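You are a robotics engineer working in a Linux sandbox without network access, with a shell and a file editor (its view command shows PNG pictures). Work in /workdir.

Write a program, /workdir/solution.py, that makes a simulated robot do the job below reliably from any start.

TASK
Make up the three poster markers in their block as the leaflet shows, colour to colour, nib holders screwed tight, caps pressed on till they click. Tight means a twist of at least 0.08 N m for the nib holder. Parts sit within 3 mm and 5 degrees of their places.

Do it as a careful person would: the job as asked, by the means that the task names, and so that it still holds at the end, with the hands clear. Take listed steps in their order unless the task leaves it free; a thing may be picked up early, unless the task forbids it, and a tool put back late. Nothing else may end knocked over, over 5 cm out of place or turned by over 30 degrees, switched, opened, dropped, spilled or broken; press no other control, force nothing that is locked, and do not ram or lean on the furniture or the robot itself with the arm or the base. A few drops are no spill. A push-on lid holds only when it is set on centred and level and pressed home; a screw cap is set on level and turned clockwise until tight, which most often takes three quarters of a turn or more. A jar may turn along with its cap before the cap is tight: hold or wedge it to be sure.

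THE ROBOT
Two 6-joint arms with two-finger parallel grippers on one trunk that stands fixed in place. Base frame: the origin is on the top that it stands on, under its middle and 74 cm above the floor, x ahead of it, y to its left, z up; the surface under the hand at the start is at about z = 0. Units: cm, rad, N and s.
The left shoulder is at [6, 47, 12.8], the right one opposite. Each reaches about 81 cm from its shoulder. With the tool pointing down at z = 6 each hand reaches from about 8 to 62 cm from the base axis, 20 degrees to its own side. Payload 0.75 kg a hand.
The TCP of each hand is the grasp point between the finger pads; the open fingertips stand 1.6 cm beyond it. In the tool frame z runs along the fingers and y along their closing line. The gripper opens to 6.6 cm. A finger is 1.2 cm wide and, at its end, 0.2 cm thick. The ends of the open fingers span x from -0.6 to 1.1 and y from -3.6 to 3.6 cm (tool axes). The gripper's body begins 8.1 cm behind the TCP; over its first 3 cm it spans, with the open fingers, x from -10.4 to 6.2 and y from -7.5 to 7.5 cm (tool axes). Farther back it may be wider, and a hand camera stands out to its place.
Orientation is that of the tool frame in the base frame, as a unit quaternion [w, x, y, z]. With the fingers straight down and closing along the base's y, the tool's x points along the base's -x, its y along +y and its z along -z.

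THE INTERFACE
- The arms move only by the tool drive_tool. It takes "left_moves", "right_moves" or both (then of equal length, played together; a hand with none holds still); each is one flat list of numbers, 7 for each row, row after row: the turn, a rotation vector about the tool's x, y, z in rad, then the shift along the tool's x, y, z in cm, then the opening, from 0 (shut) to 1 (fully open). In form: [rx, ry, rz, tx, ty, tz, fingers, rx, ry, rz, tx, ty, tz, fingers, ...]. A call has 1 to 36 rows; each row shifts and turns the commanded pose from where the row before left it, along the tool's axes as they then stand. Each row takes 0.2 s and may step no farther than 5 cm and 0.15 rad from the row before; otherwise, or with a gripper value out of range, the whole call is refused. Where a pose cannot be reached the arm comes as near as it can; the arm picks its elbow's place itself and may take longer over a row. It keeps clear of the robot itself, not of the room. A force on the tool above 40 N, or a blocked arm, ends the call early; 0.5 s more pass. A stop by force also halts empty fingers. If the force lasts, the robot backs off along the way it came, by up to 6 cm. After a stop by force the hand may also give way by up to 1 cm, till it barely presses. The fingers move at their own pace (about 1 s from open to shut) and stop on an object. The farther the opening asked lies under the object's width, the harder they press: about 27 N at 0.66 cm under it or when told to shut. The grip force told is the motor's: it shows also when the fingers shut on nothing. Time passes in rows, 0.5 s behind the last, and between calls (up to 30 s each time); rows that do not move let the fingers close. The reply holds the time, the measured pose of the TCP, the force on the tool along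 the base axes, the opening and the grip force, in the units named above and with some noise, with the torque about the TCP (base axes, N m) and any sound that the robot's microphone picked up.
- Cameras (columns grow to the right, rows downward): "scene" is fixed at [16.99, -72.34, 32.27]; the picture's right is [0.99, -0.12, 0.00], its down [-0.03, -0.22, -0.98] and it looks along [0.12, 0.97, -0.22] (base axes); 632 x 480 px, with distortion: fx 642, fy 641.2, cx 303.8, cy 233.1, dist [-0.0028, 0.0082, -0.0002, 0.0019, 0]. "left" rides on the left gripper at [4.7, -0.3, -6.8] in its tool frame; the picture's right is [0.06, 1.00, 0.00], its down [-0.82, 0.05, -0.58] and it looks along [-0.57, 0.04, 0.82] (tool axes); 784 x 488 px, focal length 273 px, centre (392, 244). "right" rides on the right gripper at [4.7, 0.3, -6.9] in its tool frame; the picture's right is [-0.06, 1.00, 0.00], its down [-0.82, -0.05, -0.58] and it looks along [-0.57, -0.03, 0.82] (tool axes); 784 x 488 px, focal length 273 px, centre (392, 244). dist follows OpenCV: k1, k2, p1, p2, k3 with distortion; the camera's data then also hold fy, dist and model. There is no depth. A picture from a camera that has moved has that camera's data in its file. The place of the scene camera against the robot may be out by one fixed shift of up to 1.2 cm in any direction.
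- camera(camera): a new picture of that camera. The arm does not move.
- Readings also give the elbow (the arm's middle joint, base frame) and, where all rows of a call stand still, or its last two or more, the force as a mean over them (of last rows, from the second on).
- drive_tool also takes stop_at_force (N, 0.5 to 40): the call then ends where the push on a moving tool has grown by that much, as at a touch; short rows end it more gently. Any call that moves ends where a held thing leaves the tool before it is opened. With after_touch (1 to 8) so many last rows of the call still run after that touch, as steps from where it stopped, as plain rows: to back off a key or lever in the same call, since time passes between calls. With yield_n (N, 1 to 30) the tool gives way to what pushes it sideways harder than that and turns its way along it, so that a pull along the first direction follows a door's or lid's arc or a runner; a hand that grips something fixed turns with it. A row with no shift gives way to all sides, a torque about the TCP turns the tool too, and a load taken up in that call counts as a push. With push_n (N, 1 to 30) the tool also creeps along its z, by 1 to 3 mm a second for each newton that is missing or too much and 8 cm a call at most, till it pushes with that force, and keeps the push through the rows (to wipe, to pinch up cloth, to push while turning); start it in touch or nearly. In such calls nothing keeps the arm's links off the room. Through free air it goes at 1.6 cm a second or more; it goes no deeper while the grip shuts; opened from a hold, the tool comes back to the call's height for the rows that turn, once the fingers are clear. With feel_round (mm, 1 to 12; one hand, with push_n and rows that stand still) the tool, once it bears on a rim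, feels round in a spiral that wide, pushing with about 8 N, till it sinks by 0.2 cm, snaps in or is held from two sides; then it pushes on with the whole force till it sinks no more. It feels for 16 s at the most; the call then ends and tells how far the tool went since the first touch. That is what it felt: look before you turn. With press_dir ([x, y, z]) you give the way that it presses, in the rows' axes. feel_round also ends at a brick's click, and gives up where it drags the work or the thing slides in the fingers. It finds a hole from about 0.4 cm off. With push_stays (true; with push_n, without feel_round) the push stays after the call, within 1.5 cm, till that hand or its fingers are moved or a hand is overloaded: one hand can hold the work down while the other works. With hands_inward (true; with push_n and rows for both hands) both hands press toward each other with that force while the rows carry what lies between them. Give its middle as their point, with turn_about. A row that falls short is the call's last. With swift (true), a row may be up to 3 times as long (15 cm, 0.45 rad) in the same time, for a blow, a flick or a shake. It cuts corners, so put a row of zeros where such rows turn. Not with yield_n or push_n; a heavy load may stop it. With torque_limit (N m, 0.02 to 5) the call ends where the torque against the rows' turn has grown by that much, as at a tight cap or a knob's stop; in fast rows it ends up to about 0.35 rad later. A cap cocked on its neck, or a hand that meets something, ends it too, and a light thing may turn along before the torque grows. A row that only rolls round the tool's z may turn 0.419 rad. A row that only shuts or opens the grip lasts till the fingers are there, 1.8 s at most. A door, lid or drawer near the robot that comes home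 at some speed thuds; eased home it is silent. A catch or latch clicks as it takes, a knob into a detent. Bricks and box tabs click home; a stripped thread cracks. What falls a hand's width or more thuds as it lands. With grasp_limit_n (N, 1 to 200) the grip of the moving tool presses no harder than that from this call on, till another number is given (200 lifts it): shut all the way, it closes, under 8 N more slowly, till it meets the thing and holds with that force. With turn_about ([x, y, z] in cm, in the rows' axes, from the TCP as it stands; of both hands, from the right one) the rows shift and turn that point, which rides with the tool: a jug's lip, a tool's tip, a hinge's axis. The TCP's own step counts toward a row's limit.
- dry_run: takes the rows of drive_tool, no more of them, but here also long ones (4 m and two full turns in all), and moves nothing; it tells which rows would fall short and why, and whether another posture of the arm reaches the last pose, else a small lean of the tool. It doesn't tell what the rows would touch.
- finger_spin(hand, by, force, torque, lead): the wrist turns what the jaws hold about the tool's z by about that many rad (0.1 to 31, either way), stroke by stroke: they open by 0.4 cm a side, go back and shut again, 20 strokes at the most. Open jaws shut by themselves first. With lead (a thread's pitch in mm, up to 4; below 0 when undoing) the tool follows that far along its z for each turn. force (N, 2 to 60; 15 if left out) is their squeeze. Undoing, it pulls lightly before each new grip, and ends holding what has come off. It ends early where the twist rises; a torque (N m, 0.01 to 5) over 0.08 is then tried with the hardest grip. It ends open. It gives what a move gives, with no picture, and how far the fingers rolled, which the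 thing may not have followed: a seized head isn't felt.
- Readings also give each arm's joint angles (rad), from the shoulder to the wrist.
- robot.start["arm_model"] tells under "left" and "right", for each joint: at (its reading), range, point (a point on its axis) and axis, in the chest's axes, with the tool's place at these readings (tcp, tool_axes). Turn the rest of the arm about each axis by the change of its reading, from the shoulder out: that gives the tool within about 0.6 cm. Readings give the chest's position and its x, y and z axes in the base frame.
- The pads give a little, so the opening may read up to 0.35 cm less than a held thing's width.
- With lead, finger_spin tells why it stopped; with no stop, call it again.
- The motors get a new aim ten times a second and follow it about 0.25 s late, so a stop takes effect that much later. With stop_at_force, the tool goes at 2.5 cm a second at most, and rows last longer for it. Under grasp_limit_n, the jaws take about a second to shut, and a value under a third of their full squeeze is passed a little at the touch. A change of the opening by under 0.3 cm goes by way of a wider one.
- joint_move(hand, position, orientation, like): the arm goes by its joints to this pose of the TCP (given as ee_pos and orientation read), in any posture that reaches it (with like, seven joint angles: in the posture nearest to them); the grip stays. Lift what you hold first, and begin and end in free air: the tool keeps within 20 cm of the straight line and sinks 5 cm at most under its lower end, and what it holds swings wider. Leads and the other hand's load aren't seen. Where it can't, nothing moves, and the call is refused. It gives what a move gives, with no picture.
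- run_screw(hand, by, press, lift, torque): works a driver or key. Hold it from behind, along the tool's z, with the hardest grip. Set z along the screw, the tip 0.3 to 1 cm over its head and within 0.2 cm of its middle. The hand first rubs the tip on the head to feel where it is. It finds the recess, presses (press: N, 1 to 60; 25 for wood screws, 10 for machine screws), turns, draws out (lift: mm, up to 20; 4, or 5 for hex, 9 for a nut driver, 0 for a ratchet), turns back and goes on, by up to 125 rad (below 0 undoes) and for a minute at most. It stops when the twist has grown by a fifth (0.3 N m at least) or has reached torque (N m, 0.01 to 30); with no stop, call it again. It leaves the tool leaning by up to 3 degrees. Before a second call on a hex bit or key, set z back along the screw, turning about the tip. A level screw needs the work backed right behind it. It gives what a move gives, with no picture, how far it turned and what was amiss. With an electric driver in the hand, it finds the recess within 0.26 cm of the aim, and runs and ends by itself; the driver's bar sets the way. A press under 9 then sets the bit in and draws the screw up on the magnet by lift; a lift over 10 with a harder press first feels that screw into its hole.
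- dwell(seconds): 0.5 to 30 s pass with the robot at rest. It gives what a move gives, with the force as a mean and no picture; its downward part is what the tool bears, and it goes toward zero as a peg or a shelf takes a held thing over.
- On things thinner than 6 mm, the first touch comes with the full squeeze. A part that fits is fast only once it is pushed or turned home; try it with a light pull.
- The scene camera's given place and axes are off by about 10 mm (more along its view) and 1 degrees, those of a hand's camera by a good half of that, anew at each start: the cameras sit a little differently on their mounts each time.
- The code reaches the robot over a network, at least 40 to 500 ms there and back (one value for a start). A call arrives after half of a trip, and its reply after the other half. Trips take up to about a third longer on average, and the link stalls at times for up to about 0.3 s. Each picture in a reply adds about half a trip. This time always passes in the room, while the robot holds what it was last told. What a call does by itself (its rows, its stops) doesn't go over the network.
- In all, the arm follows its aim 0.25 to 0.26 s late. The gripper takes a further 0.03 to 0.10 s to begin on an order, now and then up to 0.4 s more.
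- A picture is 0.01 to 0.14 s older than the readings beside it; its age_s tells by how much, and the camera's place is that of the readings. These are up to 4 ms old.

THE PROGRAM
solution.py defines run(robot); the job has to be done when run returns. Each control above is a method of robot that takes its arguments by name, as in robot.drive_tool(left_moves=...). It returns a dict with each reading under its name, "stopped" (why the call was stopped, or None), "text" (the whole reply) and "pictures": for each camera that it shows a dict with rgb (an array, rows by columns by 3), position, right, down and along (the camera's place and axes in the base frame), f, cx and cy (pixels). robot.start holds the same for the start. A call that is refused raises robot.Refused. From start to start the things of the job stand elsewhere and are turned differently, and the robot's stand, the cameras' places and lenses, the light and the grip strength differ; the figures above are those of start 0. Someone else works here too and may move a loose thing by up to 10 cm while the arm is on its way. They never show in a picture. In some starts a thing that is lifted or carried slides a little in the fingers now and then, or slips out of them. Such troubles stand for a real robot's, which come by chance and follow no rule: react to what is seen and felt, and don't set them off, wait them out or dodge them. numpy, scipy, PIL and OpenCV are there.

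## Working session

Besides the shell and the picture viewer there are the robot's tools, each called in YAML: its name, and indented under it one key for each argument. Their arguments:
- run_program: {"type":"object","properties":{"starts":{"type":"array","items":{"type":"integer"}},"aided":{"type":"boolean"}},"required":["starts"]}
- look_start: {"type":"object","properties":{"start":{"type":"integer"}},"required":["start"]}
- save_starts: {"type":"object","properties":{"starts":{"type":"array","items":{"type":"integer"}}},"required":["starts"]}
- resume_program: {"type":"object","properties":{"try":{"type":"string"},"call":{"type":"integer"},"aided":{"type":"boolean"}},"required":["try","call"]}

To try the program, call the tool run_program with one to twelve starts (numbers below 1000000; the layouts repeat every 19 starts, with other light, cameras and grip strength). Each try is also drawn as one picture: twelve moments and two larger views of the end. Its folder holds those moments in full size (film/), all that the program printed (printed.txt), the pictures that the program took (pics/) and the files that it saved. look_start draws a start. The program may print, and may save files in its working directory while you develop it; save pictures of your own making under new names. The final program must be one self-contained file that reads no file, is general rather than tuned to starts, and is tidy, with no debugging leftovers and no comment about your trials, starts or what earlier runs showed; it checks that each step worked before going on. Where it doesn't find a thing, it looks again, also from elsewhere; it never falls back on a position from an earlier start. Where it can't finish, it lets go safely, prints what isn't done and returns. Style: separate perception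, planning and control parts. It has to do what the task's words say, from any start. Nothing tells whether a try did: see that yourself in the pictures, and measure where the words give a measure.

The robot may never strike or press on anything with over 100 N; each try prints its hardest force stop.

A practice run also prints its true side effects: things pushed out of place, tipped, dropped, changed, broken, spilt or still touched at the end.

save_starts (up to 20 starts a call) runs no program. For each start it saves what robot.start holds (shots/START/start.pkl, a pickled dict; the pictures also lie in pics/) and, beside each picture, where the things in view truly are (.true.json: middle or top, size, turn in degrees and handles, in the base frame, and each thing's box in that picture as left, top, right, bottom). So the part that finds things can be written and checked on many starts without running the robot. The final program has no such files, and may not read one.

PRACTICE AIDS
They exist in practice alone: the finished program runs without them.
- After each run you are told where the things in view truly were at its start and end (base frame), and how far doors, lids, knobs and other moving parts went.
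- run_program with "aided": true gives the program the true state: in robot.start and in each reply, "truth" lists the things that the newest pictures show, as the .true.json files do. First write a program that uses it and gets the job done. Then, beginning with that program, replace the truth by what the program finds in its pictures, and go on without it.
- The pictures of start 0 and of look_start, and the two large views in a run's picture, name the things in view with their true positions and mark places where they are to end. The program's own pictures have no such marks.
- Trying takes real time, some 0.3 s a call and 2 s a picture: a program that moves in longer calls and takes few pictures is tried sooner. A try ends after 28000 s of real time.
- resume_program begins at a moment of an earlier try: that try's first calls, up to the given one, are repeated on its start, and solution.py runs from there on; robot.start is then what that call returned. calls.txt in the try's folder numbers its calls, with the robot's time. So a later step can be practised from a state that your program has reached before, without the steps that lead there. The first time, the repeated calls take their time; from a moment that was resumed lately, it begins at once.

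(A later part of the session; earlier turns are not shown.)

```bash
cd /workdir && cat src/a_geometry.py src/f_planning.py
```

```text
import cv2
import numpy as np
from scipy.spatial.transform import Rotation

# ======================================================================
# Geometry: poses are 4 x 4 matrices, lengths are cm, angles are rad
# ======================================================================

X, Y, Z = np.eye(3)
DEG = np.pi / 180


def unit(v):
    v = np.asarray(v, float)
    return v / np.maximum(np.linalg.norm(v, axis=-1, keepdims=True), 1e-12)


def norm(v):
    return float(np.linalg.norm(v))


def rot(vector):
    return cv2.Rodrigues(np.asarray(vector, float))[0]


def rotvec(matrix):
    return Rotation.from_matrix(matrix[:3, :3]).as_rotvec()


def pose(position=(0, 0, 0), rotation=None):
    t = np.eye(4)
    t[:3, 3] = position
    if rotation is not None:
        t[:3, :3] = rotation[:3, :3]
    return t


def inv(t):
    return pose(-t[:3, :3].T @ t[:3, 3], t[:3, :3].T)


def apply(t, points):
    return np.asarray(points, float) @ t[:3, :3].T + t[:3, 3]


def twist(x):
    """The pose for six numbers: a shift, then a rotation vector."""
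    return pose(x[:3], rot(x[3:6]))


def untwist(t):
    return np.r_[t[:3, 3], rotvec(t)]


def shifted(t, shift):
    return pose(t[:3, 3] + shift, t)


def turned(t, vector, about):
    """The pose t, turned by a rotation vector about a point."""
    r = rot(vector)
    return pose(about + r @ (t[:3, 3] - about), r @ t[:3, :3])


def between(a, b, share):
    return pose(a[:3, 3] + share * (b[:3, 3] - a[:3, 3]),
                a[:3, :3] @ rot(share * rotvec(a[:3, :3].T @ b[:3, :3])))


def align(a, b):
    """The shortest rotation vector that takes direction a to direction b."""
    axis = np.cross(unit(a), unit(b))
    if norm(axis) < 1e-9 and np.dot(a, b) < 0:
        return np.pi * unit(np.cross(a, X if abs(unit(a)[0]) < 0.9 else Y))
    return unit(axis) * np.arctan2(norm(axis), np.dot(unit(a), unit(b)))


def angle(a, b):
    return norm(align(a, b))


def wrap(a, period=2 * np.pi):
    return (a + period / 2) % period - period / 2


def heading(v):
    return float(np.arctan2(v[1], v[0]))


def swing(a, b, axis):
    """The signed angle about an axis from direction a to direction b."""
    return float(np.arctan2(np.linalg.det([axis, a, b]), a @ b - (a @ axis) * (b @ axis)))


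def gauss_newton(residuals, x, rounds=4, step=1e-4):
    """Least squares; returns the solution and its information matrix."""
    x = np.array(x, float)
    for _ in range(rounds):
        r = residuals(x)
        jac = np.stack([(residuals(x + step * e) - r) / step for e in np.eye(len(x))], 1)
        info = jac.T @ jac
        dx = np.linalg.solve(info + 1e-9 * np.eye(len(x)), -jac.T @ r)
        x += dx
        if np.abs(dx).max() < 1e-5:
            break
    return x, info


class Chain:
    """Kinematics of one arm, from the robot's own description of it."""

    def __init__(self, model, chest):
        self.used = [i for i, axis in enumerate(model["axis"]) if norm(axis) > 0.5]
        self.zero = np.array(model["at"])[self.used]
        self.low, self.high = np.array(model["range"])[self.used].T
        self.points = np.array(model["point"])[self.used] + chest
        self.axes = unit(np.array(model["axis"])[self.used])
        u, _, v = np.linalg.svd(np.array(model["tool_axes"]).T)
        self.tool = pose(np.array(model["tcp"]) + chest, u @ v)
        self.shoulder = self.points[1]

    def frames(self, q):
        """The tool's pose, and a point and the direction of each joint's axis."""
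        t, points, axes = np.eye(4), [], []
        for point, axis, turn in zip(self.points, self.axes, q - self.zero):
            points.append(t[:3, :3] @ point + t[:3, 3])
            axes.append(t[:3, :3] @ axis)
            r = rot(axis * turn)
            t = t @ pose(point - r @ point, r)
        return t @ self.tool, np.array(points), np.array(axes)

    def forward(self, q):
        return self.frames(q)[0]

    def jacobian(self, q):
        t, points, axes = self.frames(q)
        return t, np.vstack([np.cross(axes, t[:3, 3] - points).T, axes.T])

    def inverse(self, goal, q):
        """The joint angles near q that give the goal, or None."""
        q = np.array(q, float)
        scale = np.array([1, 1, 1, 20, 20, 20.0])
        for _ in range(40):
            t, jac = self.jacobian(q)
            error = scale * np.r_[goal[:3, 3] - t[:3, 3], rotvec(goal[:3, :3] @ t[:3, :3].T)]
            if norm(error) < 1e-3:
                return q
            jac = scale[:, None] * jac
            dq = np.linalg.solve(jac.T @ jac + 0.02 * np.eye(6), jac.T @ error)
            q += dq * min(1.0, 0.35 / np.abs(dq).max())
        return None

    def postures(self, goal):
        """The elbow-up joint angles that give the goal, in closed form: none, one or two sets."""
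        (base, shoulder, elbow, _, wrist, _), axes = self.points, self.axes
        motion = goal @ inv(self.tool)
        centre = apply(motion, wrist)
        upper, lower = elbow - shoulder, wrist - elbow
        cosine = (norm(centre - shoulder) ** 2 - upper @ upper - lower @ lower) / (2 * norm(upper) * norm(lower))
        if abs(cosine) > 1:
            return []
        waist = swing(wrist - base, centre - base, axes[0])
        bend = np.arccos(cosine) - swing(upper, lower, axes[2])
        facing, bent = rot(axes[0] * waist), rot(axes[2] * bend)
        lift = swing(upper + bent @ lower, facing.T @ (centre - shoulder), axes[1])
        rest = (facing @ rot(axes[1] * lift) @ bent).T @ motion[:3, :3]
        straight = rot(-axes[4] * self.zero[4]) @ axes[5]
        size, found = np.arccos(np.clip(straight @ rest @ axes[5], -1, 1)), []
        for pitch in (size - self.zero[4], -size - self.zero[4]):
            pitched = rot(axes[4] * pitch)
            twirl = swing(pitched @ axes[5], rest @ axes[5], axes[3])
            roll = swing(axes[4], (rot(axes[3] * twirl) @ pitched).T @ rest @ axes[4], axes[5])
            q = wrap(self.zero + [waist, lift, bend, twirl, pitch, roll])
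            if self.margin(q) > 0:
                found.append(q)
        return found

    def margin(self, q):
        return float(min((q - self.low).min(), (self.high - q).min()))


def balls(points, radius):
    points = np.atleast_2d(points)
    return np.c_[points, np.full(len(points), radius)]


def solid(frame, half, rounding=0.0):
    """A box about the frame's origin, its edges along z rounded outward."""
    return inv(frame), np.asarray(half, float), rounding


def rod(a, b, radius):
    return solid(pose((a + b) / 2, rot(align(Z, b - a))), (0, 0, norm(b - a) / 2), radius)


class Room:
    """The table and all that stands on it."""

    def __init__(self, solids):
        self.solids = solids
        frames = np.array([s[0] for s in solids])
        self.turns, self.shifts = frames[:, :3, :3].transpose(0, 2, 1), frames[:, None, :3, 3]
        self.halves = np.array([s[1] for s in solids])[:, None]
        self.roundings = np.array([s[2] for s in solids])[:, None]

    def plus(self, solids):
        return Room(self.solids + solids)

    def distances(self, points, which=slice(None)):
        d = np.abs(points @ self.turns[which] + self.shifts[which]) - self.halves[which]
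        out = np.maximum(d, 0)
        flat = np.hypot(out[..., 0], out[..., 1]) + np.minimum(np.maximum(d[..., 0], d[..., 1]), 0) - self.roundings[which]
        return np.hypot(np.maximum(flat, 0), out[..., 2]) + np.minimum(np.maximum(flat, d[..., 2]), 0)

    def hides(self, points, eye, margin=0.1):
        """Which points lie in or behind a solid, seen from the eye."""
        start = points @ self.turns + self.shifts
        way = eye[None] @ self.turns + self.shifts - start + 1e-9
        half = self.halves + self.roundings[..., None] * [1, 1, 0] + margin
        a, b = (-half - start) / way, (half - start) / way
        enter, leave = np.minimum(a, b).max(-1), np.maximum(a, b).min(-1)
        return ((enter < leave) & (leave > 0) & (enter < 1)).any(0)

    def clearance(self, frame, local, table=True):
        """How far balls, given in a frame, stay from everything; more than 4 cm counts as 4."""
        points, radii = apply(frame, local[:, :3]), local[:, 3]
        middle = points.mean(0, keepdims=True)
        near = self.distances(middle)[:, 0] < (np.linalg.norm(points - middle, axis=1) + radii).max() + 4
        least = min((self.distances(points, near) - radii).min(), 4.0) if near.any() else 4.0
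        return float(min(least, (points[:, 2] - radii).min()) if table else least)

    def arm_clearance(self, chain, q, hand, table=True):
        tool, joints, _ = chain.frames(q)
        forearm = balls(joints[2] + np.outer(np.linspace(0.3, 1, 6), joints[4] - joints[2]), 4.0)
        return min(self.clearance(tool, hand, table), self.clearance(np.eye(4), forearm))


# ======================================================================
# Planning: free room, grips, routes and the way of a part to its place
# ======================================================================

HANGING = np.diag([-1.0, 1.0, -1.0])
APPROACH = 4.5
FIRST_VIEWS = ((24, 42, 28, -90, 0), (20, 38, 28, -90, 25), (33, 18, 26, -90, 0), (17, 16, 28, -90, 25), (27, 12, 27, 0, 30))
FURTHER_VIEWS = ((22, 30, 26, 0, 0), (34, 34, 26, 0, 15), (22, 8, 26, -45, 0), (30, 10, 26, -120, 10), (26, 26, 26, 90, 0))
TILTS = (0, 12, 24, 35, 45, 52, 60, 90, 120, 128, 135, 145)


def tool_pose(position, azimuth=0.0, tilt=0.0):
    """Fingers down, then swung by tilt so that they point along the azimuth."""
    return pose(position, rot(azimuth * Z) @ rot(-tilt * Y) @ HANGING)


def backed(tool, distance):
    return tool @ pose(-distance * Z)


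def shell(low, high, spacing=1.7):
    """Points on the faces of a box."""
    axes = [np.linspace(a, b, int(np.ceil((b - a) / spacing)) + 1) for a, b in zip(low, high)]
    points = np.stack(np.meshgrid(*axes), -1).reshape(-1, 3)
    return points[((points == low) | (points == high)).any(1)]


HAND_BOXES = (((-2.2, -7.5, -10.5), (2.2, 7.5, -7.6)), ((-3.6, -2.5, -14.0), (3.0, 2.5, -9.0)),
              ((2.0, -1.1, -9.7), (6.2, 1.1, -7.7)), ((-10.4, -2.4, -14.0), (-5.5, 2.4, -9.6)),
              ((-11.5, -2.4, -12.8), (-10.4, 2.4, -11.4)))
HAND_BODY = np.vstack([balls(shell(*box), 0.7) for box in HAND_BOXES] + [balls(np.outer([-15, -17.5, -20], Z), 4.3)])
FINGER_SECTIONS = ((1.6, -0.4, 1.0, 0.2), (0.8, -0.6, 1.1, 0.55), (-0.4, -0.9, 1.3, 1.1), (-1.7, -1.3, 1.6, 1.65),
                   (-3.0, -1.8, 2.0, 2.2), (-4.2, -2.2, 2.6, 2.5), (-5.5, -2.6, 2.9, 2.6), (-6.7, -2.3, 2.5, 2.6))
FINGER = np.array([[x, y, z] for z, low, high, thick in FINGER_SECTIONS
                   for x in np.linspace(low, high, 3 if z > -2 else 5) for y in (0.1 * (1.6 - z), thick)])


def hand_balls(opening):
    finger = FINGER + opening / 2 * Y
    return np.vstack([HAND_BODY, balls(finger, 0.3), balls(finger * [1, -1, 1], 0.3)])


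def part_balls(shape, frame):
    """Balls that fill a part, in the frame that the part's pose is given in."""
    heights = np.linspace(shape.radius, shape.height - shape.radius, 7)
    return balls(apply(frame, np.outer(heights, Z)), shape.radius + 0.2)


def arm_solids(chain, q):
    tool, joints, _ = chain.frames(q)
    boxes = HAND_BOXES + (((-2.6, -6, -7.6), (2.9, 6, 1.6)), ((-4, -4, -23), (4, 4, -14)))
    return ([solid(tool @ pose(np.add(a, b) / 2), np.subtract(b, a) / 2 + 1.5) for a, b in boxes]
            + [rod(joints[1], joints[2], 7.5), rod(joints[2], joints[4], 6)])


def robot_solids(chains):
    mast = [rod(0 * Z, 5 * Z, 5.0), rod(0 * Z, 12 * Z, 3.6), rod(10 * Z, np.array([-12.0, 0, 55]), 3.5)]
    feet = [chain.shoulder * [1, 1, 0] for chain in chains]
    return mast + [rod(foot, foot + height * Z, radius) for foot in feet for height, radius in ((1.5, 10.5), (17, 7.0))]


def posture(chain, tool):
    """Joint angles for a pose, clear of the joints' ends and of a straight wrist, or None."""
    for q in chain.postures(tool):
        if q[4] > 0.25 and q[2] > 0.2 and chain.margin(q) > 0.07:
            return q
    return None


def strain(q):
    """How awkward a posture is."""
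    return 2.5 * max(0.6 - q[2], 0) + 4 * max(0.6 - q[4], 0) + 0.15 * abs(q[3]) + 0.05 * abs(q[5]) + 0.3 * max(q[2] - 2.2, 0)


def crowding(clearance):
    return 3.0 * max(1 - clearance / 1.3, 0) ** 2


def home_posture(chain):
    side = np.sign(chain.shoulder[1])
    return posture(chain, tool_pose(chain.shoulder * [1, 1, 0] + [22, -6 * side, 29], -0.25 * side, 15 * DEG))


def joint_steps(chain, a, b, spacing):
    ends = [chain.frames(q)[0] for q in (a, (a + b) / 2, b)]
    length = sum(norm(v[:3, 3] - u[:3, 3]) + 14 * norm(rotvec(inv(u) @ v)) for u, v in zip(ends, ends[1:]))
    count = int(max(length, 10 * np.abs(b - a).max()) / spacing) + 1
    return [a + (b - a) * k / count for k in range(1, count + 1)], length


def route(chain, start, goal, room, hand):
    """Joint waypoints from one posture to another that keep clear of everything, or None."""
    def raised(q, lift):
        tool = chain.forward(q)
        inward = unit((chain.shoulder - tool[:3, 3]) * [1, 1, 0])
        for pull in (0, 0.5, 1.0) if lift else ():
            found = posture(chain, shifted(tool, lift * (Z + pull * inward)))
            if found is not None and np.abs(found - q).max() < 1.6:
                return [found]
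        return []

    ends = [(chain.forward(q)[:3, 3], room.arm_clearance(chain, q, hand)) for q in (start, goal)]
    known = {}

    def free(a, b):
        key = (a.tobytes(), b.tobytes())
        if key not in known:
            steps = joint_steps(chain, a, b, 1.6)[0]
            known[key] = all(room.arm_clearance(chain, q, hand) > min(2.0, *(
                gap - 0.15 + 0.12 * norm(chain.forward(q)[:3, 3] - at) for at, gap in ends)) for q in steps[::3] + steps)
        return known[key]

    home = home_posture(chain)
    lifts = (0, 4, 9, 16)
    outs, ins = [raised(start, lift) for lift in lifts], [raised(goal, lift) for lift in lifts]
    middles = [[]] + [[q] for q in raised((start + goal) / 2, 8) + raised((start + goal) / 2, 16)] + [[home]]
    middles += [[np.r_[home[:3], start[3:]], np.r_[home[:3], goal[3:]]]]
    middles += [[np.r_[start[0], home[1:3], start[3:]], np.r_[goal[0], home[1:3], goal[3:]]]]
    ways = [[start, *a, *m, *b, goal] for a in outs for m in middles for b in ins]
    ways.sort(key=lambda way: sum(np.abs((b - a) * [3, 3, 2, 1, 1, 0.6]).sum() + 0.1 for a, b in zip(way, way[1:])))
    return next((way[1:] for way in ways if all(free(a, b) for a, b in zip(way, way[1:]))), None)


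def survey_poses(chain, further=False):
    """Tool poses high over the table from which a hand's camera sees its half of it."""
    side = np.sign(chain.shoulder[1])
    spots = FURTHER_VIEWS if further else FIRST_VIEWS
    return [tool_pose((x, side * y, z), side * azimuth * DEG, tilt * DEG) for x, y, z, azimuth, tilt in spots]


def vantages(chain, room, point, local, tilts=(0, 15, 30, 45)):
    """Postures that bring a point to a given place in the tool frame, the easiest first."""
    found = []
    for tilt in tilts:
        for azimuth in np.arange(12) * np.pi / 6:
            q = posture(chain, tool_pose(point, azimuth, tilt * DEG) @ pose(-np.array(local)))
            if q is not None and room.arm_clearance(chain, q, hand_balls(FULL_OPENING)) > 2.5:
                found.append((strain(q) + 0.02 * abs(tilt - tilts[0]), azimuth, q))
    return [(azimuth, q) for _, azimuth, q in sorted(found, key=lambda f: f[0])]


class Grip:
    """A way to hold a part: how high on it, how far tilted off its axis, and with which side up."""

    def __init__(self, arm, kind, height, tilt, flipped):
        self.arm, self.kind, self.height, self.tilt, self.flipped = arm, kind, height, tilt, flipped
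        pad = np.array([0.3 * min(tilt / 20, 1), 0, 0.9 + 0.2 * np.sin(tilt * DEG)])
        self.tool = tool_pose(height * Z, 0, tilt * DEG) @ pose(rotation=rot(np.pi * flipped * Z)) @ pose(-pad)
        self.width = 2 * SHAPES[kind].radius


def grips_for(arms, kind):
    return [Grip(arm, kind, height, tilt, flipped) for arm in arms for height in RULES[kind].heights for tilt in TILTS
            for flipped in (False, True) if tilt or not flipped]


class Stance:
    """One grip on a part that is at one pose."""

    def __init__(self, grip, part, opening, cost):
        self.grip, self.part, self.opening, self.cost = grip, part, opening, cost
        self.tool = part @ grip.tool


class Rest:
    """A place of a part, as all the poses that look alike, and how high it lifts to get clear of it."""

    def __init__(self, kind, frame, room, rise=2.5, final=False):
        self.kind, self.frame, self.room, self.rise, self.final = kind, frame, room, rise, final
        count = 4 if kind == "barrel" else 24
        if abs(frame[2, 2]) > 0.5:
            self.poses = [frame @ pose(rotation=rot(2 * np.pi * k / count * Z)) for k in range(count)]
        else:
            down = heading(frame[:3, :3].T @ -Z)
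            self.poses = [frame @ pose(rotation=rot((down + lean) * Z)) for lean in ((0,) if count == 4 else (0, -0.3, 0.3))]
        self.with_part = room.plus(part_solids(SHAPES[kind], frame))
        self.known = {}

    def stance(self, grip):
        if grip not in self.known:
            self.known[grip] = self.seek(grip)
        return self.known[grip]

    def seek(self, grip):
        chain, rule = grip.arm.chain, RULES[self.kind]
        extra = rule.placing(grip) if self.final else 0.3 * grip.flipped
        short, lowest = rule.short(grip) if self.final else 0.0, hand_balls(grip.width)
        if extra is None or (apply(self.poses[0] @ grip.tool, lowest[:, :3])[:, 2] - lowest[:, 3]).min() < -0.15:
            return None
        options = []
        for k, part in enumerate(self.poses):
            part = shifted(part, short * Z)
            tool = part @ grip.tool
            if tool[2, 2] > -0.45 or norm(apply(tool, -20 * Z) - chain.shoulder) > 61:
                continue
            path = [posture(chain, t) for t in (tool, backed(tool, APPROACH), shifted(tool, (self.rise - short) * Z))]
            if all(q is not None for q in path) and np.ptp(path, axis=0).max() < 1.3:
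                askew = 1.0 if k and len(self.poses) == 3 else 0.0
                options.append((extra + askew + max(strain(q) for q in path), part, path))
        best = None
        for cost, part, path in sorted(options, key=lambda option: option[0]):
            if best and cost >= best.cost:
                break
            for gap, penalty in ((0.5, 0),) if self.final else ((1.1, 0), (0.6, 0.8)):
                hand = hand_balls(grip.width + 2 * gap)
                clear = self.room.arm_clearance(chain, path[0], hand, table=False)
                if clear > 0:
                    halfway = backed(part @ grip.tool, APPROACH / 2)
                    clear = min(clear, self.room.clearance(halfway, hand, table=False),
                                self.room.arm_clearance(chain, path[1], hand), self.room.arm_clearance(chain, path[2], hand))
                if clear > 0 and self.with_part.clearance(part @ grip.tool, HAND_BODY, table=False) > 0:
                    total = cost + penalty + crowding(clear) + 0.4 * crowding(self.room.clearance(part @ grip.tool, HAND_BODY))
                    if best is None or total < best.cost:
                        best = Stance(grip, part, grip.width + 2 * gap, total)
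                if clear > 1.3:
                    break
        return best


def free_spots(room, chains, count=3):
    """Roomy places on the table, first of all where both arms reach."""
    grid = np.stack(np.meshgrid(np.arange(10, 44, 1.5), np.arange(-27, 30, 1.5), [1.0]), -1).reshape(-1, 3)
    space = room.distances(grid).min(0)
    reach = np.max([np.linalg.norm((grid - chain.shoulder)[:, :2], axis=1) for chain in chains], 0)
    score = np.where(space > 3, np.minimum(space, 8) - 0.4 * np.maximum(reach - 54, 0), -np.inf)
    spots = []
    while len(spots) < count and score.max() > -np.inf:
        spots.append(grid[score.argmax()] * [1, 1, 0])
        score[np.linalg.norm(grid - spots[-1], axis=1) < 8] = -np.inf
    return spots


def stopovers(kind, room, chains):
    """Where and how a part may be put down on its way, to be gripped anew, each with a cost."""
    shape, rests = SHAPES[kind], []
    for spot in free_spots(room, chains):
        frames = [(level_pose(*spot[:2], yaw), 3.0) for yaw in RULES[kind].standing_yaws]
        frames += [(lying_pose(shape, spot, k * np.pi / 6), RULES[kind].laying_cost) for k in range(12)]
        for frame, cost in frames:
            clear = room.clearance(np.eye(4), part_balls(shape, frame), table=False)
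            if clear > 1.0:
                rests.append((Rest(kind, frame, room), cost + 0.2 * (4 - clear)))
    return rests


def plan_moves(start, goal, grips, between_rests, refused=()):
    """The cheapest list of (stance to pick, stance to put down) from one rest to another, or None."""
    def move(a, b):
        pairs = [(a.stance(g), b.stance(g)) for g in grips
                 if not (a is start and (g.arm.side, g.tilt, g.flipped) in refused) and a.stance(g) and b.stance(g)]
        return min(((p.cost + q.cost, [(p, q)]) for p, q in pairs), key=lambda m: m[0], default=(np.inf, None))

    def move_back(a, b):
        pairs = [(a.stance(g), b.stance(g)) for g in grips if b.stance(g) and a.stance(g)]
        return min(((p.cost + q.cost, [(p, q)]) for p, q in pairs), key=lambda m: m[0], default=(np.inf, None))

    best = move(start, goal)
    if best[0] > 4:
        rests = between_rests()
        firsts = [(rest, cost + total, moves) for rest, cost in rests if cost < best[0]
                  for total, moves in [move(start, rest)] if moves]
        for rest, cost, moves in sorted(firsts, key=lambda first: first[1]):
            if cost < best[0]:
                total, last = move_back(rest, goal)
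                best = (cost + total, moves + last) if cost + total < best[0] else best
        if best[1] is None:
            lasts = [(rest, cost + total, moves) for rest, cost in rests for total, moves in [move_back(rest, goal)] if moves]
            for a, cost_a, first in sorted(firsts, key=lambda m: m[1])[:8]:
                for b, cost_b, last in sorted(lasts, key=lambda m: m[1])[:8]:
                    total, middle = move(a, b)
                    if cost_a + total + cost_b < best[0]:
                        best = (cost_a + total + cost_b, first + middle + last)
    return best


class Rule:
    """What sets one kind of part apart when it is put in its place.

    Its foot goes in at the height mouth and ends at the height foot. A grip is tilted by most
    degrees at most, and costs per_degree for each degree away from the best tilt.
    """

    def __init__(self, foot, mouth, heights, best, most, per_degree, standing_yaws=(0,), laying_cost=5.0):
        self.foot, self.mouth, self.heights = foot, mouth, heights
        self.best, self.most, self.per_degree = best, most, per_degree
        self.standing_yaws, self.laying_cost = standing_yaws, laying_cost

    def short(self, grip):
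        """How far above its end the fingers have to let the part go."""
        return max(self.mouth + 1.5 - grip.height - self.foot, 0.0) if grip.kind == "cartridge" else 0.0

    def placing(self, grip):
        """The cost of setting the part in with a grip, or None if the camera could not watch its foot."""
        x, _, z = inv(grip.tool)[:3, 3]
        if grip.flipped or grip.tilt > self.most or x > 4.9 + 0.12 * z:
            return None
        return abs(grip.tilt - self.best) * self.per_degree + 0.3 * self.short(grip)


RULES = {"barrel": Rule(0.8, 3.4, (4.6,), 24, 60, 0.03, (0, np.pi / 6, np.pi / 3), 3.2),
         "cartridge": Rule(1.2, 11.0, (10.7, 9.0, 7.0, 6.0), 24, 52, 0.05, ()),
         "nib holder": Rule(10.1, 12.7, (1.8,), 0, 35, 0.25),
         "cap": Rule(13.2, 15.4, (1.9,), 0, 35, 0.12)}
```

```bash
cd /workdir && cat src/g_arm.py src/h_hands.py
```

```text
# ======================================================================
# Control: one arm
# ======================================================================

JOINT_PLAY = np.array([0.17, 1.0, 0.42, 0.18, 0.3, 0.22]) * DEG
ROW_SHIFT, ROW_TURN, MAX_ROWS = 4.9, 0.147, 36


def read_pose(reply, side):
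    w, x, y, z = reply[side + "_orientation"]
    return pose(reply[side + "_ee_pos"], Rotation.from_quat([x, y, z, w]).as_matrix())


def camera_pose(picture):
    u, _, v = np.linalg.svd(np.stack([picture["right"], picture["down"], picture["along"]], 1))
    return pose(picture["position"], u @ v)


class Arm:
    """Drives one arm in true coordinates.

    The joints read off by fixed offsets and lag their aim by some play. The offsets come from
    the calibration; the play, and the aim that the robot holds, are learnt from every move.
    """

    def __init__(self, robot, side):
        start = robot.start
        self.robot, self.side = robot, side
        self.chain = Chain(start["arm_model"][side], np.array(start["chest position"]))
        self.offsets, self.play = np.zeros(6), JOINT_PLAY.copy()
        self.read(start)
        self.aim = self.reading.copy()
        self.opening = float(np.clip(self.width / FULL_OPENING, 0, 1))
        self.given_mount = inv(read_pose(start, side)) @ camera_pose(start["pictures"][side])
        self.mount, self.balance, self.table_tint = self.given_mount, np.ones(3), np.zeros(2)
        self.held, self.grasp = None, None

    def read(self, reply):
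        """Merges the joint readings with the finer reading of the tool's pose."""
        q = np.array(reply[self.side + "_joint angles"])[self.chain.used]
        tool, jac = self.chain.jacobian(q)
        read = read_pose(reply, self.side)
        weights = 1 / np.array([0.02, 0.02, 0.02, 0.0008, 0.0008, 0.0008])
        jac = weights[:, None] * jac
        error = weights * np.r_[read[:3, 3] - tool[:3, 3], rotvec(read @ inv(tool))]
        self.reading = q + np.linalg.solve(jac.T @ jac + np.eye(6) / 0.0006 ** 2, jac.T @ error)
        self.width = reply[self.side + "_gripper_width"]
        self.force = np.array(reply[self.side + "_wrist_force"])
        self.reply = reply

    @property
    def q(self):
        return self.reading + self.offsets

    @property
    def tool(self):
        return self.chain.forward(self.q)

    def send(self, aims, **options):
        """Plays a list of joint aims, a row each, split up where a row would be too long."""
        rows, steps, last = [], [self.aim], self.chain.forward(self.aim)
        for aim in aims:
            step, first = untwist(inv(last) @ self.chain.forward(aim)), steps[-1]
            count = int(1.05 * max(norm(step[:3]) / ROW_SHIFT, norm(step[3:]) / ROW_TURN)) + 1
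            for k in range(1, count + 1):
                steps.append(first + (aim - first) * k / count)
                here = self.chain.forward(steps[-1])
                step, last = untwist(inv(last) @ here), here
                rows.append([float(v) for v in (*step[3:], *step[:3], self.opening)])
        for k in range(0, len(rows), MAX_ROWS):
            chunk = [v for row in rows[k:k + MAX_ROWS] for v in row]
            self.read(self.robot.drive_tool(**{self.side + "_moves": chunk}, **options))
            self.aim = steps[min(k + MAX_ROWS, len(rows))]
            if self.reply["stopped"]:
                self.aim = self.reading.copy()
                return False
        return True

    def follow(self, path, rest=True, learn=True, **options):
        """Takes the joints along a path of true angles, leading each by its play."""
        path = [q - self.offsets for q in path]
        aims, before, way = [], self.reading, np.zeros(6)
        run = np.zeros(6)
        for q in path:
            step = q - before
            now = np.where(np.abs(step) > 0.01 * DEG, np.sign(step), way)
            run = np.where(now == way, run, 0) + np.abs(step)
            aims.append(q + now * self.play)
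            before, way = q, now
        done = self.send(aims + ([aims[-1], aims[-1], path[-1]] if rest else []), **options)
        if done and learn:
            short = path[-1] - self.reading
            moved = run > 0.25 * DEG
            self.aim = self.aim - np.where(moved, 0.5, 0.3) * np.clip(short, -2 * DEG, 2 * DEG)
            self.play = np.clip(self.play + 0.15 * moved * way * short, 0.4 * JOINT_PLAY, 1.8 * JOINT_PLAY)
        return done

    def line(self, goal, step=3.0, turn=0.1, start=None):
        """Joint angles along the straight way to a pose, or None if the arm cannot follow it."""
        q = self.q if start is None else start
        here, path = self.chain.forward(q), []
        gap = untwist(inv(here) @ goal)
        count = int(max(norm(gap[:3]) / step, norm(gap[3:]) / turn)) + 1
        for k in range(1, count + 1):
            q = self.chain.inverse(between(here, goal, k / count), q)
            if q is None or self.chain.margin(q - self.offsets) < 0.02:
                return None
            path.append(q)
        return path

    def grip(self, width, rows=1, **options):
        self.opening = float(np.clip(width / FULL_OPENING, 0, 1))
        return self.send([self.aim] * rows, **options)

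    def shoot(self):
        return Shot(self, self.robot.camera(camera=self.side)["pictures"][self.side])


class Shot:
    """A picture with the readings that go with it, so that it can be placed anew after calibrating."""

    def __init__(self, arm, picture):
        self.arm, self.picture, self.reading, self.width = arm, picture, arm.reading.copy(), arm.width
        self.block = None

    def view(self):
        arm = self.arm
        tool = arm.chain.forward(self.reading + arm.offsets)
        view = View(self.picture, tool @ arm.mount, arm.balance, arm.table_tint)
        view.hidden = view.cover(finger_hulls(self.width), tool)
        return view


def calibrate(arms, shots, block):
    """Sets the joint offsets of both arms so that all shots agree on the block; returns its pose.

    A shot that shows the block holds its pose in the camera's frame and the covariance of that.
    """
    spread = np.r_[np.tile(np.array([1.5, 0.4, 0.5, 2.5, 2.0, 4.0]) * DEG, 2), 30, 30, 1]
    slack = np.diag([0.08, 0.08, 0.06, 0.003, 0.003, 0.002]) ** 2
    shots = [shot for shot in shots if shot.block]
    whiten = [np.linalg.inv(np.linalg.cholesky(4 * shot.block[1] + slack)) for shot in shots]

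    def misfits(x):
        place = inv(block @ level_pose(*x[12:]))
        tools = [shot.arm.chain.forward(shot.reading + x[6 * arms.index(shot.arm):][:6]) for shot in shots]
        return np.array([w @ untwist(place @ tool @ shot.arm.mount @ shot.block[0]) for shot, tool, w in zip(shots, tools, whiten)])

    x, trust = np.r_[arms[0].offsets, arms[1].offsets, 0, 0, 0], 1.0
    for _ in range(2):
        x, _ = gauss_newton(lambda y: np.r_[y / spread, (trust * misfits(y)).ravel()], x, 3)
        trust = 1 / np.sqrt(1 + np.sum(misfits(x) ** 2, 1, keepdims=True) / 25)
    arms[0].offsets, arms[1].offsets = x[:6], x[6:12]
    return block @ level_pose(*x[12:])


# ======================================================================
# Control: moving, looking, picking up and putting down
# ======================================================================

class Setback(Exception):
    """A step did not work out; the job makes things safe, looks again and tries anew."""


class Hands:
    """Both arms in the scene, and the skills that all steps share."""

    def __init__(self, robot):
        self.robot = robot
        self.arms = [Arm(robot, side) for side in ("left", "right")]
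        self.chains = [arm.chain for arm in self.arms]
        self.scene = Scene(robot_solids(self.chains))

    def other(self, arm):
        return self.arms[1 - self.arms.index(arm)]

    def room_for(self, arm, *without):
        other = self.other(arm)
        return self.scene.room(arm.held, *without).plus(arm_solids(other.chain, other.q))

    def look(self, arm):
        return arm.shoot().view()

    def drive(self, arm, path, **options):
        done = arm.follow(path, **options)
        self.check_hold(arm)
        if not done:
            raise Setback(f"the {arm.side} arm was stopped")

    def check_hold(self, arm):
        part = arm.held
        if part and arm.width < part.shape.radius:
            part.frame, part.lost, arm.held = arm.tool @ arm.grasp, True, None
            raise Setback(f"the {part} slipped out of the fingers")

    def travel(self, arm, goal):
        """Takes the arm round everything to a pose or to joint angles."""
        q = posture(arm.chain, goal) if goal.ndim == 2 else goal
        hand = hand_balls(arm.width if arm.held else max(arm.width, arm.opening * FULL_OPENING))
        if arm.held:
            hand = np.vstack([hand, part_balls(arm.held.shape, arm.grasp)])
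        way = None if q is None else route(arm.chain, arm.q, q, self.room_for(arm), hand)
        if way is None:
            raise Setback(f"the {arm.side} arm has no free way")
        path = [arm.q]
        for waypoint in way:
            path += joint_steps(arm.chain, path[-1], waypoint, 4.0 if arm.held else 5.0)[0]
        self.drive(arm, path[1:])

    def slide(self, arm, goal, within=None, step=3.0, **options):
        """Moves the tool straight to a pose, and again till it is within so many cm of it."""
        for _ in range(3 if within else 1):
            path = arm.line(goal, step)
            if path is None:
                raise Setback(f"the {arm.side} arm does not reach")
            self.drive(arm, path, **options)
            if within and norm(arm.tool[:3, 3] - goal[:3, 3]) < within:
                break

    def park(self, arm):
        home = home_posture(arm.chain)
        if np.abs(arm.q - home).max() > 0.15:
            self.travel(arm, home)

    def tour(self, further=False):
        """Shots of the whole table, from one arm after the other."""
        shots = []
        for arm in self.arms:
            self.park(self.other(arm))
            arm.opening = 1.0
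            for tool in survey_poses(arm.chain, further):
                if posture(arm.chain, tool) is not None:
                    self.travel(arm, tool)
                    shots.append(arm.shoot())
        return shots

    def survey(self):
        """Calibrates cameras and arms, and finds the block, the parts and what is in the way."""
        scene, shots = self.scene, [Shot(arm, self.robot.start["pictures"][arm.side]) for arm in self.arms]
        wanted = [(kind, colour) for kind in SHAPES for colour in COLOURS]
        scene.clutter = [solid(pose((25, 0, 6)), (25, 38, 7))]
        for arm in self.arms:
            arm.grip(FULL_OPENING / 2)
        narrow = [arm.shoot() for arm in self.arms]
        for further in (False, True):
            shots += self.tour(further)
            for arm, extra in zip(self.arms, narrow):
                pictures = [(shot.picture, shot.width) for shot in [s for s in shots if s.arm is arm][1:4] + [extra]]
                arm.mount = fit_mount(pictures, arm.given_mount, fit_mount(pictures[:1], arm.given_mount)[0])[0]
            if self.place_block(shots):
                views, scene.clutter, scene.parts = [shot.view() for shot in shots], [], {}
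                scene.clutter = find_clutter(views, scene.room())
                scene.parts = find_parts(views, wanted, scene.room())
                if len(scene.parts) == len(wanted) and min(part.score for part in scene.parts.values()) > 0.5:
                    break
        if len(scene.slots) < 3:
            raise Setback("the block was not found")
        standing = [part for part in scene.parts.values() if part.kind == "cartridge" and part.upright]
        scene.holder = holder_pose(standing) if len(standing) > 1 else None

    def place_block(self, shots):
        scene, fits = self.scene, []
        for shot in shots:
            view = shot.view()
            fit = find_block(view, view.hidden)
            if fit:
                shot.block = inv(view.camera) @ fit.pose, np.linalg.inv(fit.info)
                fits.append((fit, read_tags(view, fit.pose, view.hidden)))
        if not fits:
            return False
        fits.sort(key=lambda f: -f[0].sigma[:3].max())
        colours = {slot: colour for _, tags in fits for slot, colour in tags.items()}
        scene.slots = {colour: slot for slot, colour in colours.items()}
        best = fits[-1][0].pose
        scene.block = calibrate(self.arms, shots, level_pose(*best[:2, 3], heading(best[:3, 0])))
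        for arm in self.arms:
            arm.balance = arm.balance * white_balance([shot.view() for shot in shots if shot.arm is arm], scene.block)
            arm.table_tint = table_tint([shot.view() for shot in shots if shot.arm is arm])
        return True

    def pick(self, part, stance, rise):
        """Grips a part as planned, after a last look at it, and lifts it."""
        arm, grip = stance.grip.arm, stance.grip
        self.park(self.other(arm))
        arm.opening = stance.opening / FULL_OPENING
        self.travel(arm, backed(stance.tool, APPROACH))
        frame = self.sight_loose(arm, part) @ inv(part.frame) @ stance.part
        if part.kind != "barrel" and part.upright:
            frame = pose(frame[:3, 3], rot(align(stance.part[:3, 2], frame[:3, 2])) @ stance.part[:3, :3])
        tool, part.frame = frame @ grip.tool, frame
        self.slide(arm, backed(tool, 2.2))
        self.slide(arm, tool, within=0.18)
        grasp = inv(arm.tool) @ frame
        arm.grip(0)
        if abs(arm.width + 0.15 - grip.width) > 0.3:
            part.lost = True
            raise Setback(f"the fingers did not close on the {part}")
        arm.held, arm.grasp = part, shifted(grasp, -apply(grasp, grip.height * Z)[1] * Y)
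        self.slide(arm, shifted(arm.tool, rise * Z), step=1.5)
        self.sight_held(arm, self.look(arm))

    def sight_loose(self, arm, part):
        """The exact pose of a part that should be before the fingers."""
        view, room = self.look(arm), self.scene.room(part)
        fit = fit_loose(view, part, room, (24, 16, 10, 6, 4, 2))
        seen = Part(part.kind, part.colour, fit.pose)
        if fit.share * paint(view, seen, room)[0] < (0.15 if part.kind == "cartridge" else 0.4):
            part.lost = True
            raise Setback(f"the {part} is not where it was")
        return fit.pose

    def sight_held(self, arm, view):
        """Renews the held part's pose in the fingers."""
        fit = fit_held(view, arm.held, arm.tool, arm.grasp)
        if fit.share > 0.3:
            arm.grasp = inv(arm.tool) @ fit.pose
        return fit

    def release(self, arm, opening):
        """Opens the fingers and draws them back from the part."""
        part = arm.held
        part.frame, arm.held = arm.tool @ arm.grasp, None
        arm.grip(opening)
        self.slide(arm, shifted(backed(arm.tool, APPROACH), 0.3 * Z))

    def put_down(self, arm, stance):
        part = arm.held
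        self.travel(arm, shifted(stance.part @ inv(arm.grasp), 2.5 * Z))
        self.sight_held(arm, self.look(arm))
        tool = stance.part @ inv(arm.grasp)
        self.slide(arm, shifted(tool, 0.8 * Z))
        self.slide(arm, shifted(tool, -0.25 * Z), step=0.4, learn=False)
        self.release(arm, stance.opening)
        part.frame = pose(part.frame[:3, 3] * [1, 1, 0] + stance.part[2, 3] * Z, stance.part)
        part.frame = settled(self.sight_loose(arm, part), part.frame)
```

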